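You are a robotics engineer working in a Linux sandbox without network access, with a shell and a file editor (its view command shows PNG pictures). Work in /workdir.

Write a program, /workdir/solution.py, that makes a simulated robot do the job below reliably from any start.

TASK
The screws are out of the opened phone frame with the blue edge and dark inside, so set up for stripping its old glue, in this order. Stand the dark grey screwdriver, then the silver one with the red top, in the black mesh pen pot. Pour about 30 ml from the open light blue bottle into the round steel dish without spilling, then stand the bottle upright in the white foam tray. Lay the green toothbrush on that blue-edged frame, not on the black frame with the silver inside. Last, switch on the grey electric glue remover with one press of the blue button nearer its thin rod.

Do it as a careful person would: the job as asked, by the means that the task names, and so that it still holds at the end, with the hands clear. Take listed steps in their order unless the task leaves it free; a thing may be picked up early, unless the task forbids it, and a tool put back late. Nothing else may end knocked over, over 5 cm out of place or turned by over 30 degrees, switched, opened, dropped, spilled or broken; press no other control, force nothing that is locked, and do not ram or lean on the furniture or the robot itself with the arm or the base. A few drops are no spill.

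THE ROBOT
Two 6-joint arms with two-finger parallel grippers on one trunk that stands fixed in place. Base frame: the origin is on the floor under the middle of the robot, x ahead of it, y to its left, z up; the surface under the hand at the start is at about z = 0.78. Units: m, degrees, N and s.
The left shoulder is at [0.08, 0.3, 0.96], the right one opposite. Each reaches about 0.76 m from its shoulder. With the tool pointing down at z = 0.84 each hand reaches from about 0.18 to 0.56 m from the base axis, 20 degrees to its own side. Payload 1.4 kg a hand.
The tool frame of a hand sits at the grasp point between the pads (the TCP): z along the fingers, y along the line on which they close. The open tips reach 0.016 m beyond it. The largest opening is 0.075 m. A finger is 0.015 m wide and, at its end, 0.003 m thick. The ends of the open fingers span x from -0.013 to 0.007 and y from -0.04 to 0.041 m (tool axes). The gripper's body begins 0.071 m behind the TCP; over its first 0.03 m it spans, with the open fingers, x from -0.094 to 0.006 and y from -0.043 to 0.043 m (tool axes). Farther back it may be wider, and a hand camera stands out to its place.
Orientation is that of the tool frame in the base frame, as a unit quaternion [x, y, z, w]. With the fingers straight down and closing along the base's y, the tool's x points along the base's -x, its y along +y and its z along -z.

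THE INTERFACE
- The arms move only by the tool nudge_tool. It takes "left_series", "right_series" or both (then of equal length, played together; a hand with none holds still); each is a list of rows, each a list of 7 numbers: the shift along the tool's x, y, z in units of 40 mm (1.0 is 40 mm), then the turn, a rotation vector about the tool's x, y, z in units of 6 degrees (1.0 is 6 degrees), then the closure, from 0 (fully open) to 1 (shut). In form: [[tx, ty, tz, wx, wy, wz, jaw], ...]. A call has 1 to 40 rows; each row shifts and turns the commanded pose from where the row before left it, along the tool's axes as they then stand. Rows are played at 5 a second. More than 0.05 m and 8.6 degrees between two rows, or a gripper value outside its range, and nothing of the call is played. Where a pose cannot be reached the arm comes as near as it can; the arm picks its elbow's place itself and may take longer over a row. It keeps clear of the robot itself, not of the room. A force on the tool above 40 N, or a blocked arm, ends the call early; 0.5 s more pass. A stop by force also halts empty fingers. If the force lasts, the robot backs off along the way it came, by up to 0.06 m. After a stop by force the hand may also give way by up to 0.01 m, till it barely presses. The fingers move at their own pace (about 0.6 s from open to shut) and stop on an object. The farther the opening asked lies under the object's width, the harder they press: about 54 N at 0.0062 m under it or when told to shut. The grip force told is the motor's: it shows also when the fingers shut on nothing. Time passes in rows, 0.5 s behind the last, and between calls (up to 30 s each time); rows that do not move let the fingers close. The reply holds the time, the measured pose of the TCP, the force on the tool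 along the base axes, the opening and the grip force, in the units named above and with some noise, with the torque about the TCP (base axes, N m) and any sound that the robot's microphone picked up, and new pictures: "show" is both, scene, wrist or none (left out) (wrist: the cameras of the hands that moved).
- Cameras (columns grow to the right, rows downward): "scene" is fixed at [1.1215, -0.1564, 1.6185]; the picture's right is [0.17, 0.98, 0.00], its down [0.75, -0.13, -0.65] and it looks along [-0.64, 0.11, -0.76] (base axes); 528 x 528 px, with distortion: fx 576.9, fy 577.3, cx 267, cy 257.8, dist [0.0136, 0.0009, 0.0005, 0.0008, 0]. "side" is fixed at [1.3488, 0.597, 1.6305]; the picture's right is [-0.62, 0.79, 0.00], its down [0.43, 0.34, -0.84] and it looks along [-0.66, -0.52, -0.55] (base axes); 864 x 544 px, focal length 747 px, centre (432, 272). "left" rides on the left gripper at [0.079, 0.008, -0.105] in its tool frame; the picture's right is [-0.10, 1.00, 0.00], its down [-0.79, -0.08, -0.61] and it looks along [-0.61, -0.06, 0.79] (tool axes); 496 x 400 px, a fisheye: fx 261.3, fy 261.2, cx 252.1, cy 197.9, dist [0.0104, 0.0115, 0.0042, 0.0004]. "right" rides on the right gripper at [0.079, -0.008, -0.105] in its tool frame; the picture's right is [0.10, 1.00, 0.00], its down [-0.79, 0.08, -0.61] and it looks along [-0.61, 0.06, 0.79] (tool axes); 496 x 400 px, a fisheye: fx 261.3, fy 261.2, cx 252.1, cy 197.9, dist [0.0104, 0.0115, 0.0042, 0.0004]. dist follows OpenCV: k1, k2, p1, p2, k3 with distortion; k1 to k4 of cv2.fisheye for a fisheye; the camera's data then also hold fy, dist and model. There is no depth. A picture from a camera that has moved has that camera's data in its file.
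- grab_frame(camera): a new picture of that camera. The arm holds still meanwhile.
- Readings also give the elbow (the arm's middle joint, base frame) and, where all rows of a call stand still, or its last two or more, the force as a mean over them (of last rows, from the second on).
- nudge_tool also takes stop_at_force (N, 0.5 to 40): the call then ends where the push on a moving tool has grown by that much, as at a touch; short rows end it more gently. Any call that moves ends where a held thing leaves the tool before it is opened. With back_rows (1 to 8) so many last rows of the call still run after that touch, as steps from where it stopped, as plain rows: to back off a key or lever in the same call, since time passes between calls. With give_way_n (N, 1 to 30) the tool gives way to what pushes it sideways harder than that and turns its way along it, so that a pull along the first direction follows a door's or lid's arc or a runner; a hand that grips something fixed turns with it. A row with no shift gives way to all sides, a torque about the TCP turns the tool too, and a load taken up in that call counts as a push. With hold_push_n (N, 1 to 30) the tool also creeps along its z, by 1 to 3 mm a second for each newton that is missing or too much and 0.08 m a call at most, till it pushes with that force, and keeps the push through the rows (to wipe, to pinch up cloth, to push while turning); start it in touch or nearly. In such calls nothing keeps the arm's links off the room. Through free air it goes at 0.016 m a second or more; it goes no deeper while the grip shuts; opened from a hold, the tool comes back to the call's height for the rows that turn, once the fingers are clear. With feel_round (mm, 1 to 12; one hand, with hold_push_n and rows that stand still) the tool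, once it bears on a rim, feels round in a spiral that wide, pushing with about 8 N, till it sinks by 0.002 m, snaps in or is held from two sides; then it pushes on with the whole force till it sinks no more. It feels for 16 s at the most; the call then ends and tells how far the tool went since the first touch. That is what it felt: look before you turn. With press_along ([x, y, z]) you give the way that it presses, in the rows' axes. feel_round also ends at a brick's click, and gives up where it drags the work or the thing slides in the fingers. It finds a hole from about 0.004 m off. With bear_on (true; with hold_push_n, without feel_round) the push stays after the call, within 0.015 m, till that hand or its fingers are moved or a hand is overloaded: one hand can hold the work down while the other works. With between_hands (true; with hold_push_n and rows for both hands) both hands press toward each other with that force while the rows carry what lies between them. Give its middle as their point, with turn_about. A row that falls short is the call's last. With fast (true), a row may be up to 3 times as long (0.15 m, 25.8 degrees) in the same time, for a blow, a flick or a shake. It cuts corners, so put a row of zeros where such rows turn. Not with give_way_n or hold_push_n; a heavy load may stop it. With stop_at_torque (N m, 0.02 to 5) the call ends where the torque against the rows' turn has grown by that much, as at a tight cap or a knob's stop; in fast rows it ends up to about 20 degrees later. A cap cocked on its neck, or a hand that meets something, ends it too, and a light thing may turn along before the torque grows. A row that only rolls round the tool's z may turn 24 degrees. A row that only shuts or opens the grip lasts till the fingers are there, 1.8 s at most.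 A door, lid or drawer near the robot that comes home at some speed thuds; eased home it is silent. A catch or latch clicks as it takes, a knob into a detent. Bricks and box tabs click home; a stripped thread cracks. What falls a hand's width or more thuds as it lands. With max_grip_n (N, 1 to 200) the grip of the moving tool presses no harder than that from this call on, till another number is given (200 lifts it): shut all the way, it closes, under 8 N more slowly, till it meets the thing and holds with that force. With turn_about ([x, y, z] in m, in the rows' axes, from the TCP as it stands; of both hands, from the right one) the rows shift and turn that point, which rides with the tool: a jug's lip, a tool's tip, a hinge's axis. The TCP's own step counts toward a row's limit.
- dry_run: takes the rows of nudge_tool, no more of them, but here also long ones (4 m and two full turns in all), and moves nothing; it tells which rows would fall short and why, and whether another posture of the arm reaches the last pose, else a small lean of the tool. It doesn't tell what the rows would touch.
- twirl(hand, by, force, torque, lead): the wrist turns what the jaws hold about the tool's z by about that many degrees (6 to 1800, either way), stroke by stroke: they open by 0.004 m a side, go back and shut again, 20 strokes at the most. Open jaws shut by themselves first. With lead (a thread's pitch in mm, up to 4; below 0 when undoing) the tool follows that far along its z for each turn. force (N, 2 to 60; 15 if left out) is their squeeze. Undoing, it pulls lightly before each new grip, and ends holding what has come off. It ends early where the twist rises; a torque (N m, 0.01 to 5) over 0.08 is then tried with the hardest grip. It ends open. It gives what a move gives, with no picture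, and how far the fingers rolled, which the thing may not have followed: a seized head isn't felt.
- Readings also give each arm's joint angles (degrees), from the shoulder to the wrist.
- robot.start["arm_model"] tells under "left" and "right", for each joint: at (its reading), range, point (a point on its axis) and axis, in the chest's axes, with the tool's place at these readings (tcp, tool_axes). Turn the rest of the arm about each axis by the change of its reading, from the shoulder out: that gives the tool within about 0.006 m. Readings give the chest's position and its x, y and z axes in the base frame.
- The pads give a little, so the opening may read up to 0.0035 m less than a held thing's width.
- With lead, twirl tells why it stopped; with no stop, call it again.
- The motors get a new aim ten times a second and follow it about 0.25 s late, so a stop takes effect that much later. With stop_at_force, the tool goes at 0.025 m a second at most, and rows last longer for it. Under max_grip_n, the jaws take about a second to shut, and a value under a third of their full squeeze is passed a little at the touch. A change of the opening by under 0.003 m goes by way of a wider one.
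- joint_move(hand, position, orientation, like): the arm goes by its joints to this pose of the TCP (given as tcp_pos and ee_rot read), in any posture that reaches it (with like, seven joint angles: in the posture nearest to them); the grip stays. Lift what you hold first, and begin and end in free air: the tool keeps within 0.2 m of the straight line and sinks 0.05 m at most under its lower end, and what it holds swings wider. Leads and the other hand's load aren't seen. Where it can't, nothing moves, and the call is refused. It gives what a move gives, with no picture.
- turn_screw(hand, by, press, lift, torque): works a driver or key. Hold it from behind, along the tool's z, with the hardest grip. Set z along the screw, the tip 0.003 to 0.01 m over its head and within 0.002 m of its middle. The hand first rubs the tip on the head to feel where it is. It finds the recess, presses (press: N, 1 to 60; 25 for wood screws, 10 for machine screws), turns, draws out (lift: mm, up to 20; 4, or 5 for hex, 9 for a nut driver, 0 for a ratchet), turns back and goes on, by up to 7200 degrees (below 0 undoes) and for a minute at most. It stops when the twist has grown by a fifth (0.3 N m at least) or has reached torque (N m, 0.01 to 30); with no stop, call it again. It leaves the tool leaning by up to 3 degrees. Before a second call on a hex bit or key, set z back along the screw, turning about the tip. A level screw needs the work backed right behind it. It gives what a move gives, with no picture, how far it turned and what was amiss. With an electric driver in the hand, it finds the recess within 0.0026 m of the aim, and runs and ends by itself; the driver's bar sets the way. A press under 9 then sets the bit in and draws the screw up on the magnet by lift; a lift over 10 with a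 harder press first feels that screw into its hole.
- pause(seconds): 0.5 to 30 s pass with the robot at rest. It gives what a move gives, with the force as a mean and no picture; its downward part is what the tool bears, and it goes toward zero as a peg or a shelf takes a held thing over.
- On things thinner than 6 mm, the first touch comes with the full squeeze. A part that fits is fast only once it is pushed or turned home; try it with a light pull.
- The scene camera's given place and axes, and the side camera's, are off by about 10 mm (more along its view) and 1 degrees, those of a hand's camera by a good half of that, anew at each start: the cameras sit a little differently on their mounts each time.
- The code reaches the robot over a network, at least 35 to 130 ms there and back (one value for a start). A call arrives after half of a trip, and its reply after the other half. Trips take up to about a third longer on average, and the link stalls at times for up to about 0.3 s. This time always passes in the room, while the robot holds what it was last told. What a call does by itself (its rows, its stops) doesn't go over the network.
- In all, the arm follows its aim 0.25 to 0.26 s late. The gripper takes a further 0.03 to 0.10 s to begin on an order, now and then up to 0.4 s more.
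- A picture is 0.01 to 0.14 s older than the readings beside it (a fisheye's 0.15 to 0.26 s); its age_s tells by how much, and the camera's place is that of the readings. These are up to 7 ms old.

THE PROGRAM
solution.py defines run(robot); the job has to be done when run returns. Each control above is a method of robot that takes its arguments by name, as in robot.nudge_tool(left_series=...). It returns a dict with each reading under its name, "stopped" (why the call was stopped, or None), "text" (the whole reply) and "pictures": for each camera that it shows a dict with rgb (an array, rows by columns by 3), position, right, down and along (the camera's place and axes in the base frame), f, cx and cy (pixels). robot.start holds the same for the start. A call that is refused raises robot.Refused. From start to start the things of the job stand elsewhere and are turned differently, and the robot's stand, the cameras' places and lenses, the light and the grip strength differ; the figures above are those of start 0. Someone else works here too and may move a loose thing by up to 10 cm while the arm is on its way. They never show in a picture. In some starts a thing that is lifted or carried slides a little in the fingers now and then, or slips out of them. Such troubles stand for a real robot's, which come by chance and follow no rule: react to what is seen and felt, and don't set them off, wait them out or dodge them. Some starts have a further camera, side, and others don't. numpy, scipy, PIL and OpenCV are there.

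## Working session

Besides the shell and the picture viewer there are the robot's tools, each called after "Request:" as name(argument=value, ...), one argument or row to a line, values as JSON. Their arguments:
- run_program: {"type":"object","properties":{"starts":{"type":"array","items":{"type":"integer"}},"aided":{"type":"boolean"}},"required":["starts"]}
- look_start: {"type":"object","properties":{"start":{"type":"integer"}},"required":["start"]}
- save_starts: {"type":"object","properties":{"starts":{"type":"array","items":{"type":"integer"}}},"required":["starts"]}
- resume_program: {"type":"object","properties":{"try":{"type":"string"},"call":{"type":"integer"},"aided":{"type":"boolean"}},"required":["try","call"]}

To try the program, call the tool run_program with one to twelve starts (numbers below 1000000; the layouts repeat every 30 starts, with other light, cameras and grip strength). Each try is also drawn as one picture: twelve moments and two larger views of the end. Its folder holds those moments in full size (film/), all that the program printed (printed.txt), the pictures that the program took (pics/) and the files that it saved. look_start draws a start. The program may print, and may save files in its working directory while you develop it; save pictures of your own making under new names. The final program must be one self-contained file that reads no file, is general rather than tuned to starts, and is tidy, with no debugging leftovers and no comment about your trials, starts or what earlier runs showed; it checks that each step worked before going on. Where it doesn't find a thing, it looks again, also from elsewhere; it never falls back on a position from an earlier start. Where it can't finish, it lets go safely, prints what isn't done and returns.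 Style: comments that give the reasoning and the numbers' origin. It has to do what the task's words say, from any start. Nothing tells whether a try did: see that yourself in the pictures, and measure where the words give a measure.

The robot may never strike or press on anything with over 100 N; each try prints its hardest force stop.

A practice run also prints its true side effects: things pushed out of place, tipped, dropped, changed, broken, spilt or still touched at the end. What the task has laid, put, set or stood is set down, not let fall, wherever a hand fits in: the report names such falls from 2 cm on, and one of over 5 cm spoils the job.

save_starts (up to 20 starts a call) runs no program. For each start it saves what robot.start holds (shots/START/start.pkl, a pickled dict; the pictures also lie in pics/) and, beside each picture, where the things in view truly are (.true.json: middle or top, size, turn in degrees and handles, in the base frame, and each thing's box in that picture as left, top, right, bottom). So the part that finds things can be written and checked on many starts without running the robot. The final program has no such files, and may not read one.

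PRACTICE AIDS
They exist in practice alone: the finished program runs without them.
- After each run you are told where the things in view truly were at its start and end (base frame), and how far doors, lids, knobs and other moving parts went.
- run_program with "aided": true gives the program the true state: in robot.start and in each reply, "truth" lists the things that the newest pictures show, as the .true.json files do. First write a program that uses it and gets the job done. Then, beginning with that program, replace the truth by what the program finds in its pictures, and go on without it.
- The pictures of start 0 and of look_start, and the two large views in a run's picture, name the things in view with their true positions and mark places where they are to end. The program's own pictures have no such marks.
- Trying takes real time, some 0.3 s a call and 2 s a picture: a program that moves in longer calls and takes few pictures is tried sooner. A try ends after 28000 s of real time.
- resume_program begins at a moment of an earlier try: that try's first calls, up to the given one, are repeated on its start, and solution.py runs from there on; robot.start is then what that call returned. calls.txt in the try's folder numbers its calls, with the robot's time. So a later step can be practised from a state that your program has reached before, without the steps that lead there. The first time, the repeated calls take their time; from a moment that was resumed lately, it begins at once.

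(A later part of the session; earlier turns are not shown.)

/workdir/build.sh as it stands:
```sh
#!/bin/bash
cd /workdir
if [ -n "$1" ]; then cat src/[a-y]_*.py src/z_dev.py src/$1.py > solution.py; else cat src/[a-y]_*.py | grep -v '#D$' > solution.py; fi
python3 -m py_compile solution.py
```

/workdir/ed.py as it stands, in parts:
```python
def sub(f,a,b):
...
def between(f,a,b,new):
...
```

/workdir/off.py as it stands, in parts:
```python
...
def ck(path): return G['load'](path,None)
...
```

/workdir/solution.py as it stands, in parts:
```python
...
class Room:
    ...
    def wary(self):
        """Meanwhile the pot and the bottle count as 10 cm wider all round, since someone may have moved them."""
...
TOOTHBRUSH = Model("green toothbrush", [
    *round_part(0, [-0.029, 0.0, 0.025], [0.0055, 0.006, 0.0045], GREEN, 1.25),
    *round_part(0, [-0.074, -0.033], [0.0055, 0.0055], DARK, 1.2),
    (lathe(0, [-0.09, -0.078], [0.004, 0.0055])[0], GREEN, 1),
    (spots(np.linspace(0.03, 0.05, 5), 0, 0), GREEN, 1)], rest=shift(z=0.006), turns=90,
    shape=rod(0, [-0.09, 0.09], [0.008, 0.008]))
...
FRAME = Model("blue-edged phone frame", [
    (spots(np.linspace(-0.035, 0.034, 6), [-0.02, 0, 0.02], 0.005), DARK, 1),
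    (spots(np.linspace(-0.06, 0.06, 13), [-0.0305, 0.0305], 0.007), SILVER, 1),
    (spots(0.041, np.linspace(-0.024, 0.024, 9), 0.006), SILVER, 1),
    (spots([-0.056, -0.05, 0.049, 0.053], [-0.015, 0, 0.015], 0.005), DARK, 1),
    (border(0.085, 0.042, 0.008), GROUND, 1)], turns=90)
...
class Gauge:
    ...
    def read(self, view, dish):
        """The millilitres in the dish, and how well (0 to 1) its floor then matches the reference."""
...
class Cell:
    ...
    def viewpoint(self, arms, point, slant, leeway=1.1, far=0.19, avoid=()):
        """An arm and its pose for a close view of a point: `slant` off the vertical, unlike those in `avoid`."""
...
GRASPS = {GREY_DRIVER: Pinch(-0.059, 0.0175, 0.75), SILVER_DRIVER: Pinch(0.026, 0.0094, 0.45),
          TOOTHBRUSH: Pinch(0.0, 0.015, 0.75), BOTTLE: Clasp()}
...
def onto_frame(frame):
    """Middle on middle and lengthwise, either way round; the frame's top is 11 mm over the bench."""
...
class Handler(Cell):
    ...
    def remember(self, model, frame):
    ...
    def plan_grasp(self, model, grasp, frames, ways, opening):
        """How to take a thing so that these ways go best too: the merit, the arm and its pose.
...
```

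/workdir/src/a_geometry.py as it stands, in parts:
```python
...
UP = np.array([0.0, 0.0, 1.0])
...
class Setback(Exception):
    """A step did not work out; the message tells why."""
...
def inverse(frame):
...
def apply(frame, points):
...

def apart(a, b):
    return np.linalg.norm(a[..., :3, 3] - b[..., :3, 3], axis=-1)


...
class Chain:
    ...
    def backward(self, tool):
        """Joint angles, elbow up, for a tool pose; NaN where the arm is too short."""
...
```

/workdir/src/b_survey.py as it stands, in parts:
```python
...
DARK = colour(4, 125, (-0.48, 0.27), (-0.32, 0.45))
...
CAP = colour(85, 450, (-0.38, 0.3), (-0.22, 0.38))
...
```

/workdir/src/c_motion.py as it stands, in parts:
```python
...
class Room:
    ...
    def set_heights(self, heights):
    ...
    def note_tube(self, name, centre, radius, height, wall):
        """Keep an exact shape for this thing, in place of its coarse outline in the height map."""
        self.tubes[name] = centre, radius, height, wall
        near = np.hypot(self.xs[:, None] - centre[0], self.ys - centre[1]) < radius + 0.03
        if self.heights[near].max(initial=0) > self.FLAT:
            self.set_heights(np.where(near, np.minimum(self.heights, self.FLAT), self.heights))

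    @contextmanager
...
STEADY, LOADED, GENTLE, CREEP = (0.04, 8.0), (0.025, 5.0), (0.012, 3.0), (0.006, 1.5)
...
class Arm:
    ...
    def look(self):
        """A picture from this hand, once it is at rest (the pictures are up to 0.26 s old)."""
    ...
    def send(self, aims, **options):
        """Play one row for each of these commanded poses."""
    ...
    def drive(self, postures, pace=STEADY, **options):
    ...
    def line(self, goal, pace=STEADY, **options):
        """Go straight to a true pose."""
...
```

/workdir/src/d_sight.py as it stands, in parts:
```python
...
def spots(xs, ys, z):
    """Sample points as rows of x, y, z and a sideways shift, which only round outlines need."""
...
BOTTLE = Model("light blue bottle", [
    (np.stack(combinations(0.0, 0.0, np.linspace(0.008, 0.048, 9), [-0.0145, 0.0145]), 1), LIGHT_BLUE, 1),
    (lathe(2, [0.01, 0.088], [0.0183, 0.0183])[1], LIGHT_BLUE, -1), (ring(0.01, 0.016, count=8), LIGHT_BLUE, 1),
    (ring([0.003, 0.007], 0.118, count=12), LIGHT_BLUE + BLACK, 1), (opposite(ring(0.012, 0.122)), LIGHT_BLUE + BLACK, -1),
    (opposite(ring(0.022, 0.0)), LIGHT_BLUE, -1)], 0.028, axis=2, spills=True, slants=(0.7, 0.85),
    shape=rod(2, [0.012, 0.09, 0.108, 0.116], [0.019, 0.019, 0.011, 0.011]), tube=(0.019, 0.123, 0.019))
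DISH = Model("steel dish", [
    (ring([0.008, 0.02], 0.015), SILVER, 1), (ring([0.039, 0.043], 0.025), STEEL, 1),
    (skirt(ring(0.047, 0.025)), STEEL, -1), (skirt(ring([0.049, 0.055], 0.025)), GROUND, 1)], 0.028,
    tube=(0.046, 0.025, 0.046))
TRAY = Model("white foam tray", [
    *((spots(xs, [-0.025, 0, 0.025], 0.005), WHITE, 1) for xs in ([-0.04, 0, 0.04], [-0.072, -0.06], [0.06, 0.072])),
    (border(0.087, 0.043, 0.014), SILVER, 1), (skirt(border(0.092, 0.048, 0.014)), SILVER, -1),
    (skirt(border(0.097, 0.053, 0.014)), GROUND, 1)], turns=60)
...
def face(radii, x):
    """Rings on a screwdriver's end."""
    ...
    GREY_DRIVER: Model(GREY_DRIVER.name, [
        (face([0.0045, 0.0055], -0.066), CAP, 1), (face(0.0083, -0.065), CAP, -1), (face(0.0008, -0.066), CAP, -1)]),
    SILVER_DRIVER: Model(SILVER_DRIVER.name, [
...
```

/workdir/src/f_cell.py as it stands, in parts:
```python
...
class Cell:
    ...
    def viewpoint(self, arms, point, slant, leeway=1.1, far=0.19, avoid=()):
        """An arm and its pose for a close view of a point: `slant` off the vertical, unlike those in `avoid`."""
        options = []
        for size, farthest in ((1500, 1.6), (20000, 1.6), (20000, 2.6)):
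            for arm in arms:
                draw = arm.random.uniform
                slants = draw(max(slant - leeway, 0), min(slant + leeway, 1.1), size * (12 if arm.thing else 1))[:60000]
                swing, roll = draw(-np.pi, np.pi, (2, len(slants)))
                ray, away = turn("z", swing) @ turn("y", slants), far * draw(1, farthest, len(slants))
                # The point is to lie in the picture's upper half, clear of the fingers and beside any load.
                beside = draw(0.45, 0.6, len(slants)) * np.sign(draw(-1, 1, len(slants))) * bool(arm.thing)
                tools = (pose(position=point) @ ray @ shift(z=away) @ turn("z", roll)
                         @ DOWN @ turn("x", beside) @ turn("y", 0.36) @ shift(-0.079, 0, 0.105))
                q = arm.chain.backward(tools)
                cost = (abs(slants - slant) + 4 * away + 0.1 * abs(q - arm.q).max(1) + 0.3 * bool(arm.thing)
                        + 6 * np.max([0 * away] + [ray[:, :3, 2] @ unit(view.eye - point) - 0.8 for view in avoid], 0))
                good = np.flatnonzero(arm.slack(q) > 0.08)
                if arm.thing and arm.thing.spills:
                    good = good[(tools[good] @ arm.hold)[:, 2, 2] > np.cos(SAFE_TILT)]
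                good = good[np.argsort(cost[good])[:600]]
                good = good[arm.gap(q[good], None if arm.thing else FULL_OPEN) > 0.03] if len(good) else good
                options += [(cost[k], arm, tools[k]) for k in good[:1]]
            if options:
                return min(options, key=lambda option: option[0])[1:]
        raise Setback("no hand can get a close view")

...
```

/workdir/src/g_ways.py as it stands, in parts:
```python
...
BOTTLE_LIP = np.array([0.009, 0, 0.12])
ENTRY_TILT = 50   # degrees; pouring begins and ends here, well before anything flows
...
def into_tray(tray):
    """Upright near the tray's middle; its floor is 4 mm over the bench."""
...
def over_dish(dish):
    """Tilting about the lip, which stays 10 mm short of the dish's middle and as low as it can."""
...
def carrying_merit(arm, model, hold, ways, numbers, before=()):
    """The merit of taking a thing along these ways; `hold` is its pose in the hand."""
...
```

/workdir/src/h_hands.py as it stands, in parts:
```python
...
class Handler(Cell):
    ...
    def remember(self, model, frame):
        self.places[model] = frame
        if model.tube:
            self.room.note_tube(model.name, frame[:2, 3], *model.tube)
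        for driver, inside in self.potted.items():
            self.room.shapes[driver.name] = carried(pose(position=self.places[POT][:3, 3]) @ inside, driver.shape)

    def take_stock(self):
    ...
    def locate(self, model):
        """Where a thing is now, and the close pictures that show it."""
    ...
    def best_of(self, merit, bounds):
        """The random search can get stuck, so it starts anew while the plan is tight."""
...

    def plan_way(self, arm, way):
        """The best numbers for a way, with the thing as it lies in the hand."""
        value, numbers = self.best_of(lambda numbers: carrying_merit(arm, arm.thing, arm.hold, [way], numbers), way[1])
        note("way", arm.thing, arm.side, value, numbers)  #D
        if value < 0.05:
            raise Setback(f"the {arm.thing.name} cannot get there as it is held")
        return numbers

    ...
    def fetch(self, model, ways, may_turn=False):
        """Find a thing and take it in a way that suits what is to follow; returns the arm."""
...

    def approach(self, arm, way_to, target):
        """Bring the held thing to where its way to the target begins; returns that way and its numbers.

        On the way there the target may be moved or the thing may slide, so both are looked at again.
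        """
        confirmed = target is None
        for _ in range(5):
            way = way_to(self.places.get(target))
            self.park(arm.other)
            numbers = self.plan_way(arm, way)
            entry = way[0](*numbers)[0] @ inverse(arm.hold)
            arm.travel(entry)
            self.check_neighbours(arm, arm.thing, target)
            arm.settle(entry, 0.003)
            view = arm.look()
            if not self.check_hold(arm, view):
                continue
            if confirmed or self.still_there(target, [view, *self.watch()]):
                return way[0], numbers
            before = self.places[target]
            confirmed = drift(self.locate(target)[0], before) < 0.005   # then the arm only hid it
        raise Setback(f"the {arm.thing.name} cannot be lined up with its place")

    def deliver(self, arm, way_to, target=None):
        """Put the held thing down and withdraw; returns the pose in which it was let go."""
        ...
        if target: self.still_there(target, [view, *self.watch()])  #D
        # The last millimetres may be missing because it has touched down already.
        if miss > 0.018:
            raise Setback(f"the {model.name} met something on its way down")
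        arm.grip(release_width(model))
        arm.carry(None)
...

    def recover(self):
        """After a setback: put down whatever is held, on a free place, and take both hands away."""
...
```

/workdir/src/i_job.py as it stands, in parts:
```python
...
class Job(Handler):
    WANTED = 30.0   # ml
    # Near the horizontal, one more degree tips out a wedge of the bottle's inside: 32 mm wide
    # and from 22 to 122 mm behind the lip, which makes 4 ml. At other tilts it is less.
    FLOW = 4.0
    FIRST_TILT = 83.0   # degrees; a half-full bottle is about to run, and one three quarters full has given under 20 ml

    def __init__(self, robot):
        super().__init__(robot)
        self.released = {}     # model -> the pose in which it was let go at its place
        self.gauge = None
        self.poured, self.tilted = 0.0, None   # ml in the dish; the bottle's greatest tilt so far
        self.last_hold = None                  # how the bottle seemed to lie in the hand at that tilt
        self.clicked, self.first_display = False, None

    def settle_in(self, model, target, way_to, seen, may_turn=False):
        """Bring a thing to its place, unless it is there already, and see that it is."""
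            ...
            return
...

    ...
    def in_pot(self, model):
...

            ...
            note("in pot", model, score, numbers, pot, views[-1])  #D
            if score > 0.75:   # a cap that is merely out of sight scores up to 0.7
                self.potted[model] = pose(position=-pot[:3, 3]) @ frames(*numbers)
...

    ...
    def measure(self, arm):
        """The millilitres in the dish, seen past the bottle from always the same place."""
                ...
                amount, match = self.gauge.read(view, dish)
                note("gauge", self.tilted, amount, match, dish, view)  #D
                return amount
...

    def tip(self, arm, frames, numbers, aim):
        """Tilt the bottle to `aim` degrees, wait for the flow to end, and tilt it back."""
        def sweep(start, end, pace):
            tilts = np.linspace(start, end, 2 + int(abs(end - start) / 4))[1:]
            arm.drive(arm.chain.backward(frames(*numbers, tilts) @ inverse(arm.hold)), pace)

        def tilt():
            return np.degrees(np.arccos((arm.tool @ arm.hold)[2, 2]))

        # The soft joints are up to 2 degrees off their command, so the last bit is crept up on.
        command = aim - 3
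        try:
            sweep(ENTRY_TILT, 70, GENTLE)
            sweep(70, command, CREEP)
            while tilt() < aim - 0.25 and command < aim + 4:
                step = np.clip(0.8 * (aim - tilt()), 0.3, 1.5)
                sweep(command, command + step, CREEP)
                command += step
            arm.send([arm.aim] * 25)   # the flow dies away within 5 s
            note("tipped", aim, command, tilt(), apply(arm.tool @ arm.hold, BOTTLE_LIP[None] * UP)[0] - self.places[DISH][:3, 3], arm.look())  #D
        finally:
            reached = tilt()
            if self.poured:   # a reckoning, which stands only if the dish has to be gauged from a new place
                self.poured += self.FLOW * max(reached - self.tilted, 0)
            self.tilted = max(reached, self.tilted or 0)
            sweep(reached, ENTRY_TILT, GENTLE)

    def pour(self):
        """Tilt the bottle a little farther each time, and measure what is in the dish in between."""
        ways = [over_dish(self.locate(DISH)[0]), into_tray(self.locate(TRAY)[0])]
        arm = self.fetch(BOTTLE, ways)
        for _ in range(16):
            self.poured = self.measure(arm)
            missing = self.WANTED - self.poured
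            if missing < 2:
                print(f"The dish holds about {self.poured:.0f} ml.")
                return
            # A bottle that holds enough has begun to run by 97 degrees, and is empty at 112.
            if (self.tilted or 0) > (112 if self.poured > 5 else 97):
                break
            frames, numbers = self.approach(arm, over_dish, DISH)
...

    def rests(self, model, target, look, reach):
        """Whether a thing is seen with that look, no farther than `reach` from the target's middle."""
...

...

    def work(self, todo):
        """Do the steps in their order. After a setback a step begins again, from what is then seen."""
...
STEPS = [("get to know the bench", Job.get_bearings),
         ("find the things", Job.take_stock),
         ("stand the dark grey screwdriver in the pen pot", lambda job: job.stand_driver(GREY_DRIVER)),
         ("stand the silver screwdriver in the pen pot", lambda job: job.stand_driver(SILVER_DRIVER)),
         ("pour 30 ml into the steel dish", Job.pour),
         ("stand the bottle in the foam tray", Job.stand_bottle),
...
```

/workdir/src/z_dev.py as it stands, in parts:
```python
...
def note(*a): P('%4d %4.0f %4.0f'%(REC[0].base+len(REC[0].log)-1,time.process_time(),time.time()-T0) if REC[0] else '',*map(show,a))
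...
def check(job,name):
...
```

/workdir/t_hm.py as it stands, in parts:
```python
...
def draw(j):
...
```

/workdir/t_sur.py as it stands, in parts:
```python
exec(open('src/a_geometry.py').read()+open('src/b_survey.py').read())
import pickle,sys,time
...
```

```bash
cd /workdir; cat ed.py; cat > /tmp/e1.py <<'E'
from ed import *
# pour control
between('i_job.py','    WANTED = 30.0','    def settle_in','''    WANTED = 30.0   # ml
    # Near the horizontal, one more degree tips out a wedge of the bottle's inside: 34 mm wide
    # and from 20 to 124 mm behind the lip, which makes 4.6 ml. At other tilts it is less.
    FLOW = 4.6
    FIRST_TILT = 83.0   # degrees; a half-full bottle is about to run, and one three quarters full has given under 20 ml

    def __init__(self, robot):
        super().__init__(robot)
        self.released = {}   # model -> the pose in which it was let go at its place
        self.gauge, self.poured = None, 0.0   # ml in the dish
        self.clicked, self.first_display = False, None

''')
between('i_job.py','    def tip(self','    def rests','''    def tip(self, arm, frames, numbers, aim):
        """Tilt the bottle to `aim` degrees, wait for the flow to end, and tilt it back; returns the hand's last pose there."""
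        def sweep(start, end, pace):
            tilts = np.linspace(start, end, 2 + int(abs(end - start) / 4))[1:]
            arm.drive(arm.chain.backward(frames(*numbers, tilts) @ inverse(arm.hold)), pace)

        # The soft joints are up to 2 degrees off their command, so the last bit is crept up on.
        command = aim - 3
        try:
            sweep(ENTRY_TILT, 70, GENTLE)
            sweep(70, command, CREEP)
            while tilt_of(arm.tool @ arm.hold) < aim - 0.25 and command < aim + 4:
                step = np.clip(0.8 * (aim - tilt_of(arm.tool @ arm.hold)), 0.3, 1.5)
                sweep(command, command + step, CREEP)
                command += step
            arm.send([arm.aim] * 25)   # the flow dies away within 5 s
            note("tipped", aim, command, tilt_of(arm.tool @ arm.hold), apply(arm.tool @ arm.hold, BOTTLE_LIP[None] * UP)[0] - self.places[DISH][:3, 3], arm.look())  #D
            return arm.tool
        finally:
            sweep(tilt_of(arm.tool @ arm.hold), ENTRY_TILT, GENTLE)

    def pour(self):
        """Tilt the bottle a little farther each time, and measure what is in the dish in between."""
        ways = [over_dish(self.locate(DISH)[0]), into_tray(self.locate(TRAY)[0])]
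        arm = self.fetch(BOTTLE, ways)
        numbers, steepest, amounts = None, None, []
        for turns in range(20):
            self.poured = self.measure(arm)
            amounts.append(self.poured)
            missing = self.WANTED - self.poured
            if missing < (2.5 if turns < 9 else 5):
                print(f"The dish holds about {self.poured:.0f} ml.")
                return
            frames, numbers = self.approach(arm, over_dish, DISH, numbers)
            # The steps count from the hand's last tilt, as a slide can only have made the bottle's less.
            # So no step gives more than is missing; after one that gave nothing, 3 ml more are risked.
            # The first 8 ml hardly show, hence the limit.
            dry = turns and amounts[-1] < amounts[-2] + 1.5
            step = min((missing + 3 * dry) / self.FLOW, 3.5)
            aim = tilt_of(steepest @ arm.hold) + step if turns else self.FIRST_TILT
            # A bottle that holds enough has begun to run by 100 degrees, and is empty at 112.
            if aim > (112 if self.poured > 5 else 100):
                break
            steepest = self.tip(arm, frames, numbers, aim)
            if turns and self.poured > 5:   # a reckoning, which stands only if the dish has to be gauged from a new place
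                self.poured += self.FLOW * step
        raise Setback(f"the bottle gives no more than {self.poured:.0f} ml")

''')
sub('i_job.py','note("gauge", self.tilted, amount','note("gauge", 0, amount')
sub('a_geometry.py','def apart(a, b):','''def tilt_of(frame):
    """The degrees by which a frame's z axis is off the vertical."""
    return np.degrees(np.arccos(frame[2, 2]))


def apart(a, b):''')
between('h_hands.py','    def plan_way','        note("way"','''    def plan_way(self, arm, way, usual):
        """Good numbers for a way, with the thing as it lies in the hand; the `usual` ones while they do."""
        def merit(numbers):
            return carrying_merit(arm, arm.thing, arm.hold, [way], numbers)

        if usual is not None and merit(usual[:, None])[0] > self.ROOMY:
            return usual
        value, numbers = self.best_of(merit, way[1])
''')
sub('h_hands.py','def approach(self, arm, way_to, target):','def approach(self, arm, way_to, target, numbers=None):')
sub('h_hands.py','numbers = self.plan_way(arm, way)','numbers = self.plan_way(arm, way, numbers)')
# flat things
sub('c_motion.py','''        near = np.hypot(self.xs[:, None] - centre[0], self.ys - centre[1]) < radius + 0.03
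        if self.heights[near].max(initial=0) > self.FLAT:
            self.set_heights(np.where(near, np.minimum(self.heights, self.FLAT), self.heights))
''','''        self.flatten(centre, radius + 0.03, self.TALLEST)

    def flatten(self, centre, radius, highest):
        """Round a point, take all that the height map shows up to this height for flat."""
        wrong = ((np.hypot(self.xs[:, None] - centre[0], self.ys - centre[1]) < radius)
                 & (self.heights > self.FLAT) & (self.heights <= highest))
        if wrong.any():
            self.set_heights(np.where(wrong, self.FLAT, self.heights))
''')
sub('h_hands.py','''            self.room.note_tube(model.name, frame[:2, 3], *model.tube)
''','''            self.room.note_tube(model.name, frame[:2, 3], *model.tube)
        else:   # it is seen to lie in the open, so the low tents beside it are those over its flat neighbours
            self.room.flatten(apply(frame, model.shape[:, :3]).mean(0), 0.12, 0.075)
''')
# viewpoints
sub('f_cell.py','for size, farthest in ((1500, 1.6), (20000, 1.6), (20000, 2.6)):','for size, reach in ((1500, (1, 1.6)), (20000, (1, 1.6)), (20000, (1.4, 2.0)), (20000, (1.9, 2.6))):')
sub('f_cell.py','far * draw(1, farthest, len(slants))','far * draw(*reach, len(slants))')
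# in pot
sub('d_sight.py','''(face([0.0045, 0.0055], -0.066), CAP, 1), (face(0.0083, -0.065), CAP, -1), (face(0.0008, -0.066), CAP, -1)]),''',
'''(face([0.004, 0.005], -0.066), CAP, 1), (face(0.009, -0.065), CAP, -1),
        (spots(np.linspace(-0.045, 0.02, 12), 0, 0), DARK, 1)]),''')
sub('i_job.py','if score > 0.75:   # a cap that is merely out of sight scores up to 0.7','if score > 0.77:   # a cap that is merely out of sight scores up to 0.76')
# letting go
sub('h_hands.py','''        # The last millimetres may be missing because it has touched down already.
        if miss > 0.018:
            raise Setback(f"the {model.name} met something on its way down")
''','''        # Some way may be missing because it has slid and touched down early. The bare bench holds no other surprise.
        if miss > 0.018 and target:
            raise Setback(f"the {model.name} met something on its way down")
        if miss > 0.004:
            arm.line(arm.tool, GENTLE)   # takes the push off, so that the opening hand does not drop
''')
between('i_job.py','    def work(self','STEPS = ','''    def attempt(self, task, step):
        """Try a step up to five times. After a setback it begins again, from what is then seen."""
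        for _ in range(5):
            try:
                if self.upset:
                    self.recover()
                self.upset = False
                step(self)
                return True
            except (Setback, self.robot.Refused) as trouble:
                print(f"Could not {task}: {trouble}.")
                note("SETBACK", trouble)  #D
                self.upset = True
        return False

    def work(self, steps):
        """Do the steps in their order. None needs the one before it, but all need the preparations."""
        done = []
        for task, step in steps:
            check(self, str(STEPS.index((task, step))))  #D
            if self.attempt(task, step):
                done.append(task)
            elif not self.places:
                break
        self.attempt("take the hands away", Job.recover)
        for task, _ in steps:
            print("Done:" if task in done else "Not done:", task)


''')
sub('i_job.py','''        self.clicked, self.first_display = False, None
''','''        self.clicked, self.first_display = False, None
        self.upset = False   # whether the last thing tried has gone wrong
''')
E
PYTHONPATH=. python3 /tmp/e1.py; sed -n 140,360p src/b_survey.py
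```

```text
def sub(f,a,b):
    s=open('/workdir/src/'+f).read();assert s.count(a)==1,(f,s.count(a),a);open('/workdir/src/'+f,'w').write(s.replace(a,b))
def between(f,a,b,new):
    s=open('/workdir/src/'+f).read();i=s.index(a);j=s.index(b,i) if b else len(s);open('/workdir/src/'+f,'w').write(s[:i]+new+s[j:])

    # Expected size of each unknown (radians, m), from the robot's description.
    JOINT, HAND_MOUNT, FIXED_MOUNT = [0.05] * 6, [0.008] * 3 + [0.004] * 3, [0.02] * 3 + [0.012] * 3
    WOBBLE = [0.0025] * 3 + [0.0007] * 3   # play and sag, which the offsets do not explain
    TIPS = np.array([[0.004, -0.0395, TIP], [0.004, 0.0395, TIP]])   # the open fingers' very ends
    HALF = 10                              # a patch has 2 * HALF + 1 cells a side

    def __init__(self, chains):
        self.chains = chains
        self.offsets = {side: np.zeros(6) for side in SIDES}
        self.mounts = {camera: np.zeros(6) for camera in (*SIDES, "scene", "side")}
        self.views, self.recent = [], []   # all that count; those among them that count for a while only
        self.marks = np.zeros((0, 3))   # the patches' places
        self.sources = []               # for each: the view that it is cut from, and its ray there
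        self.bare = []                  # for each: whether it is a speck on the bare bench
        self.sightings = {}             # (view, mark number) -> ray in the camera's frame
        self.tips = {}                  # side -> a view of its camera, and the open fingertips' pixels

    def correct(self, side, told):
        """The true pose of a tool that is read at `told`."""
        chain = self.chains[side]
        q = chain.backward(told)
        if np.isnan(q).any():
            return told
        return chain.forward(q + self.offsets[side]) @ inverse(chain.forward(q)) @ told

    def place(self, view):
        """Set a view's pose from the present calibration."""
        if view.tool is None:
            view.frame = view.told.copy()
        else:
            view.tool = self.correct(view.camera, view.told_tool)
            view.frame = view.tool @ inverse(view.told_tool) @ view.told
        view.frame = view.frame @ twist(self.mounts[view.camera] + view.wobble)
        return view

    def add(self, view):
        """Tie a new picture to the earlier ones, improve the calibration with it, and make new marks from it."""
        known = len({other for other, _ in self.sightings if other.camera == view.camera})
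        self.views.append(self.place(view))
        old = len(self.marks)
        if old:
            if known < 4:   # 6 degrees at 0.5 m and a slant are some 8 cm on the bench
                self._match(view, range(old), cell=0.002, reach=40)
                self._solve([30, 15, 8, 4, 2, 2])
            self._match(view, range(old), cell=0.0013, reach=9)
            self._solve([4, 2, 1])
        self._spawn(view)
        for other in self.views[:-1]:
            self._match(other, range(old, len(self.marks)), cell=0.0013, reach=7)
        if old:
            self._solve([2, 1, 1])
        return view

    def tie(self, view):
        """Fit the calibration to a picture taken during the work too, until six newer ones have come."""
        self.views.append(view)
        self.recent.append(view)
        if len(self.recent) > 6:
            self.views.remove(self.recent.pop(0))
            self.sightings = {key: ray for key, ray in self.sightings.items() if key[0] in self.views}
        self._match(view, range(len(self.marks)), cell=0.0013, reach=14)
        self._solve([8, 4, 2, 1])
        return view

    def find_tips(self, views):
        """Find the open fingertips in a hand's pictures; that fixes the camera against its fingers."""
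        view = views[0]
        # The fingers are dark in every picture, while the background is bright in at least one.
        brightest = np.max([v.smooth[..., 0] for v in views], 0)
        found = []
        for u, v in view.pixels(apply(view.tool, self.TIPS)).astype(int):
            crop = cv2.resize(brightest[v - 25:v + 35, u - 25:u + 25], None, fx=4, fy=4)
            parts, _ = ndimage.label(crop < (crop.min() + np.percentile(crop, 80)) / 2)
            rows, columns = np.nonzero(parts == np.bincount(parts[-1], minlength=2)[1:].argmax() + 1)
            end = rows < rows.min(initial=0x7fff) + 8
            if not 20 < end.sum() < 300 or rows.min() == 0:   # no slim tip stands out
                return
            found.append([u - 25 + (columns[end].mean() - 1.5) / 4, v - 25 + (rows.min() - 2) / 4])
        self.tips[view.camera] = view, np.array(found)
        self._solve([2, 1, 1])

    def _tip_terms(self):
        """The fingertips' misses and their slopes, as rows of the least-squares problem."""
        slopes, misses = np.zeros((4 * len(SIDES), 6 * len(self._unknowns()))), np.zeros(4 * len(SIDES))
        for k, side in enumerate(SIDES):
            if side in self.tips:
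                view, found = self.tips[side]
                tips = apply(view.frame @ twist(view.wobble) @ inverse(view.frame) @ view.tool, self.TIPS)
                seen = view.pixels(tips)
                misses[4 * k:4 * k + 4] = (seen - found).ravel()
                for i, nudge in enumerate(1e-4 * np.eye(6)):
                    moved = apply(view.frame @ twist(-nudge) @ inverse(view.frame), tips)
                    slopes[4 * k:4 * k + 4, 6 * (2 + k) + i] = (view.pixels(moved) - seen).ravel() / 1e-4
        trust = 2 / (1 + misses ** 2 / 25)   # good to half a pixel, unless something else was found
        return slopes * trust[:, None], misses * trust

    def _patches(self, view, centres, cell, half):
        """Top views round these points; the rectifying makes far-apart viewpoints comparable."""
        steps = cell * np.arange(-half, half + 1)
        patches = view.sample(view.smooth, centres[:, None, None] + plan_grid(steps, steps, 0))
        return [cv2.GaussianBlur(patch, (0, 0), 0.0014 / cell) for patch in patches]

    @staticmethod
    def _sees(view, points, margin):
        """Whether a square round each point is in plain view, and not too far off or slanted."""
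        square = points[:, None] + margin * plan_grid(np.arange(-1, 2), np.arange(-1, 2), 0).reshape(-1, 3)
        line = view.eye - points
        steep = line[:, 2] > 0.42 * np.linalg.norm(line, axis=1)
        return steep & (view.sample(view.usable, square).min(1) > 0.5)

    def _match(self, view, marks, cell, reach):
        marks = np.array(marks, int)
        if len(marks):
            marks = marks[self._sees(view, self.marks[marks], 0.012)]
        for m in marks:
            source, ray = self.sources[m]
            self.sightings.pop((view, m), None)
            line = source.frame[:3, :3] @ ray
            centre = source.eye + line * (self.marks[m, 2] - source.eye[2]) / line[2]
            patch = self._patches(source, centre[None], cell, self.HALF)[0]
            window = self._patches(view, self.marks[m][None], cell, self.HALF + reach)[0]
            score = cv2.matchTemplate(window, patch, cv2.TM_CCOEFF_NORMED)
            i, j = np.unravel_index(score.argmax(), score.shape)
            if score[i, j] < 0.8 or min(i, j) == 0 or max(i, j) == 2 * reach:
                continue
            fine = [(a - c) / (2 * (a + c - 2 * b) - 1e-9)
                    for a, b, c in (score[i - 1:i + 2, j], score[i, j - 1:j + 2])]
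            found = self.marks[m] + cell * np.array([i + fine[0] - reach, j + fine[1] - reach, 0])
            self.sightings[view, m] = unit((found - view.eye) @ view.frame[:3, :3])

    def _spawn(self, view):
        """Make new marks from the corners in this view that no mark accounts for yet."""
        cell = 0.002
        xs, ys = np.arange(0.05, 0.9, cell), np.arange(-0.85, 0.85, cell)
        grid = plan_grid(xs, ys, BENCH + 0.004)
        top = cv2.GaussianBlur(view.sample(view.smooth, grid), (0, 0), 0.8)
        bench = view.sample(view.shows(BARE), grid)
        free = self._sees(view, grid[::2, ::2].reshape(-1, 3), 0.016).reshape(grid[::2, ::2].shape[:2])
        free = cv2.resize(free.astype(np.uint8), bench.shape[::-1], interpolation=cv2.INTER_NEAREST)
        free &= cv2.blur(bench, (61, 61)) > 0.15   # on the bench, not on the floor beside it
        for other, m in self.sightings:
            if other is view:
                x, y, _ = self.marks[m]
                cv2.circle(free, (int((y - ys[0]) / cell), int((x - xs[0]) / cell)), 8, 0, -1)
        corners = cv2.goodFeaturesToTrack(top.mean(2), 50 if len(self.marks) else 150, 0.01, 8,
                                          mask=free, blockSize=5)
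        for j, i in ([] if corners is None else corners[:, 0].astype(int)):
            ray = unit((grid[i, j] - view.eye) @ view.frame[:3, :3])
            self.sightings[view, len(self.marks)] = ray
            self.marks = np.vstack([self.marks, grid[i, j]])
            self.sources.append((view, ray))
            self.bare.append(bench[max(i - 6, 0):i + 7, max(j - 6, 0):j + 7].mean() > 0.85)

    def _unknowns(self):
        """All calibration vectors, each with its expected size."""
        return ([(self.offsets[side], self.JOINT) for side in SIDES]
                + [(mount, self.HAND_MOUNT if camera in SIDES else self.FIXED_MOUNT)
                   for camera, mount in self.mounts.items()]
                + [(view.wobble, self.WOBBLE if view.camera in SIDES else [1e-6] * 6) for view in self.views])

    def _view_slopes(self):
        """How each view turns and shifts, in the base frame, with each unknown."""
        slopes = sparse.lil_matrix((6 * len(self.views), 6 * len(self._unknowns())))
        for i, view in enumerate(self.views):
            rows, own = slice(6 * i, 6 * i + 6), np.kron(np.eye(2), view.frame[:3, :3])
            blocks = {2 + list(self.mounts).index(view.camera): own, 2 + len(self.mounts) + i: own}
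            if view.camera in SIDES:
                chain = self.chains[view.camera]
                points, axes = chain.joints(np.nan_to_num(chain.backward(view.tool)))
                blocks[SIDES.index(view.camera)] = np.c_[axes, np.cross(axes, view.eye - points)].T
            for k, block in blocks.items():
                slopes[rows, 6 * k:6 * k + 6] = block
        return slopes.tocsr()

    def _solve(self, tolerances):
        """Gauss-Newton steps. Each discounts the sightings that miss by more than its tolerance (px)."""
        vi, mi = np.array([(self.views.index(view), m) for view, m in self.sightings]).T
        rays = np.array(list(self.sightings.values()))
        across = unit(np.cross(rays, [0, 1, 0]))
        focal = np.array([view.lens["f"] for view in self.views])[vi, None, None]
        across = np.stack([across, np.cross(rays, across)], 1) * focal
        columns = np.c_[6 * vi[:, None] + np.arange(6), 6 * len(self.views) + 3 * mi[:, None] + np.arange(3)]
        where = np.repeat(np.arange(2 * len(vi)), 9), np.repeat(columns, 2, 0).ravel()
        unknowns, bare = self._unknowns(), np.array(self.bare)
        for tolerance in tolerances:
            frames = np.array([view.frame for view in self.views])[vi]
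            line = self.marks[mi] - frames[:, :3, 3]
            far = np.linalg.norm(line, axis=1)[:, None]
            slope = across @ frames[:, :3, :3].swapaxes(1, 2) / far[..., None]
            miss = (slope @ line[..., None])[..., 0]
            slope -= miss[..., None] * (line / far ** 2)[:, None]
            weight = 1 / tolerance / (1 + (miss ** 2).sum(1) / tolerance ** 2)
            entries = np.concatenate([slope @ skew(line), -slope, slope], 2) * weight[:, None, None]
            jacobian = sparse.csr_matrix((entries.ravel(), where),
                                         (2 * len(vi), 6 * len(self.views) + self.marks.size))
            jacobian = jacobian @ sparse.block_diag([self._view_slopes(), sparse.eye(self.marks.size)])
            tip_slopes, tip_misses = self._tip_terms()
            tip_slopes = np.pad(tip_slopes, ((0, 0), (0, self.marks.size)))
            jacobian = sparse.vstack([jacobian, sparse.csr_matrix(tip_slopes)])
            misses = np.r_[(miss * weight[:, None]).ravel(), tip_misses]
            # Specks lie on the bench itself; other marks mostly on flat things, some higher.
            rise = self.marks[:, 2] - BENCH - np.where(bare, 0.0005, 0.006)
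            spread = np.hypot(np.where(bare, 0.002, 0.01), 1.5 * rise)
            stiffness = np.r_[np.concatenate([size for _, size in unknowns]),
                              np.c_[np.full((len(rise), 2), 0.3), spread].ravel()] ** -2
            away = np.r_[np.concatenate([value for value, _ in unknowns]),
                         np.c_[np.zeros((len(rise), 2)), rise].ravel()]
            step = -spsolve((jacobian.T @ jacobian + sparse.diags(stiffness)).tocsc(),
                            jacobian.T @ misses + stiffness * away)
            for k, (value, _) in enumerate(unknowns):
                value += step[6 * k:6 * k + 6]
            self.marks += step[6 * len(unknowns):].reshape(-1, 3)
            for view in self.views:
                self.place(view)
        self.agreeing = np.bincount(vi[np.linalg.norm(miss, axis=1) < 1.5], minlength=len(self.views))  #D
```

```bash
cd /workdir; ./build.sh z_full && python3 -c "import ast;ast.parse(open('solution.py').read())" && python3 - <<'E'
from off import *
for s,k in ((19,'left'),(15,'right')):
    j=ck(f'runs/027_start{s}/ck_6.pkl')
    for m in (TOOTHBRUSH,FRAME): j.remember(m,j.places[m])
    for a in j.arms.values(): a.reply=dict(a.reply)
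    print(j.plan_grasp(TOOTHBRUSH,GRASPS[TOOTHBRUSH],j.places[TOOTHBRUSH][None],[onto_frame(j.places[FRAME])],.03)[0])
j=ck('runs/027_start15/ck_4.pkl')
for i in range(4):
  with j.room.wary():
    for sl in (0,.6):
        try: print(j.viewpoint(j.arms.values(),j.places[TRAY][:3,3],sl)[1][:3,3])
        except Setback as e: print(e)
E
```

```text
 plan green toothbrush left 0.7238 [ 0.99   0.679  0.349  0.253 -0.08 ]
 plan green toothbrush right -11.0000 [ 0.735  0.535  0.452  0.76  -0.078]
0.7238223194388537
 plan green toothbrush left -11.0000 [ 0.157 -0.141  0.295  0.871  0.024]
 plan green toothbrush right 1.0612 [ 0.877 -0.307  0.089  0.347  0.08 ]
1.0612293209003825
[ 0.31  -0.71   0.963]
[ 0.264 -0.679  0.963]
[ 0.306 -0.715  0.966]
[ 0.273 -0.662  0.963]
[ 0.308 -0.717  0.961]
[ 0.25  -0.674  0.97 ]
[ 0.313 -0.713  0.963]
[ 0.255 -0.666  0.972]
```

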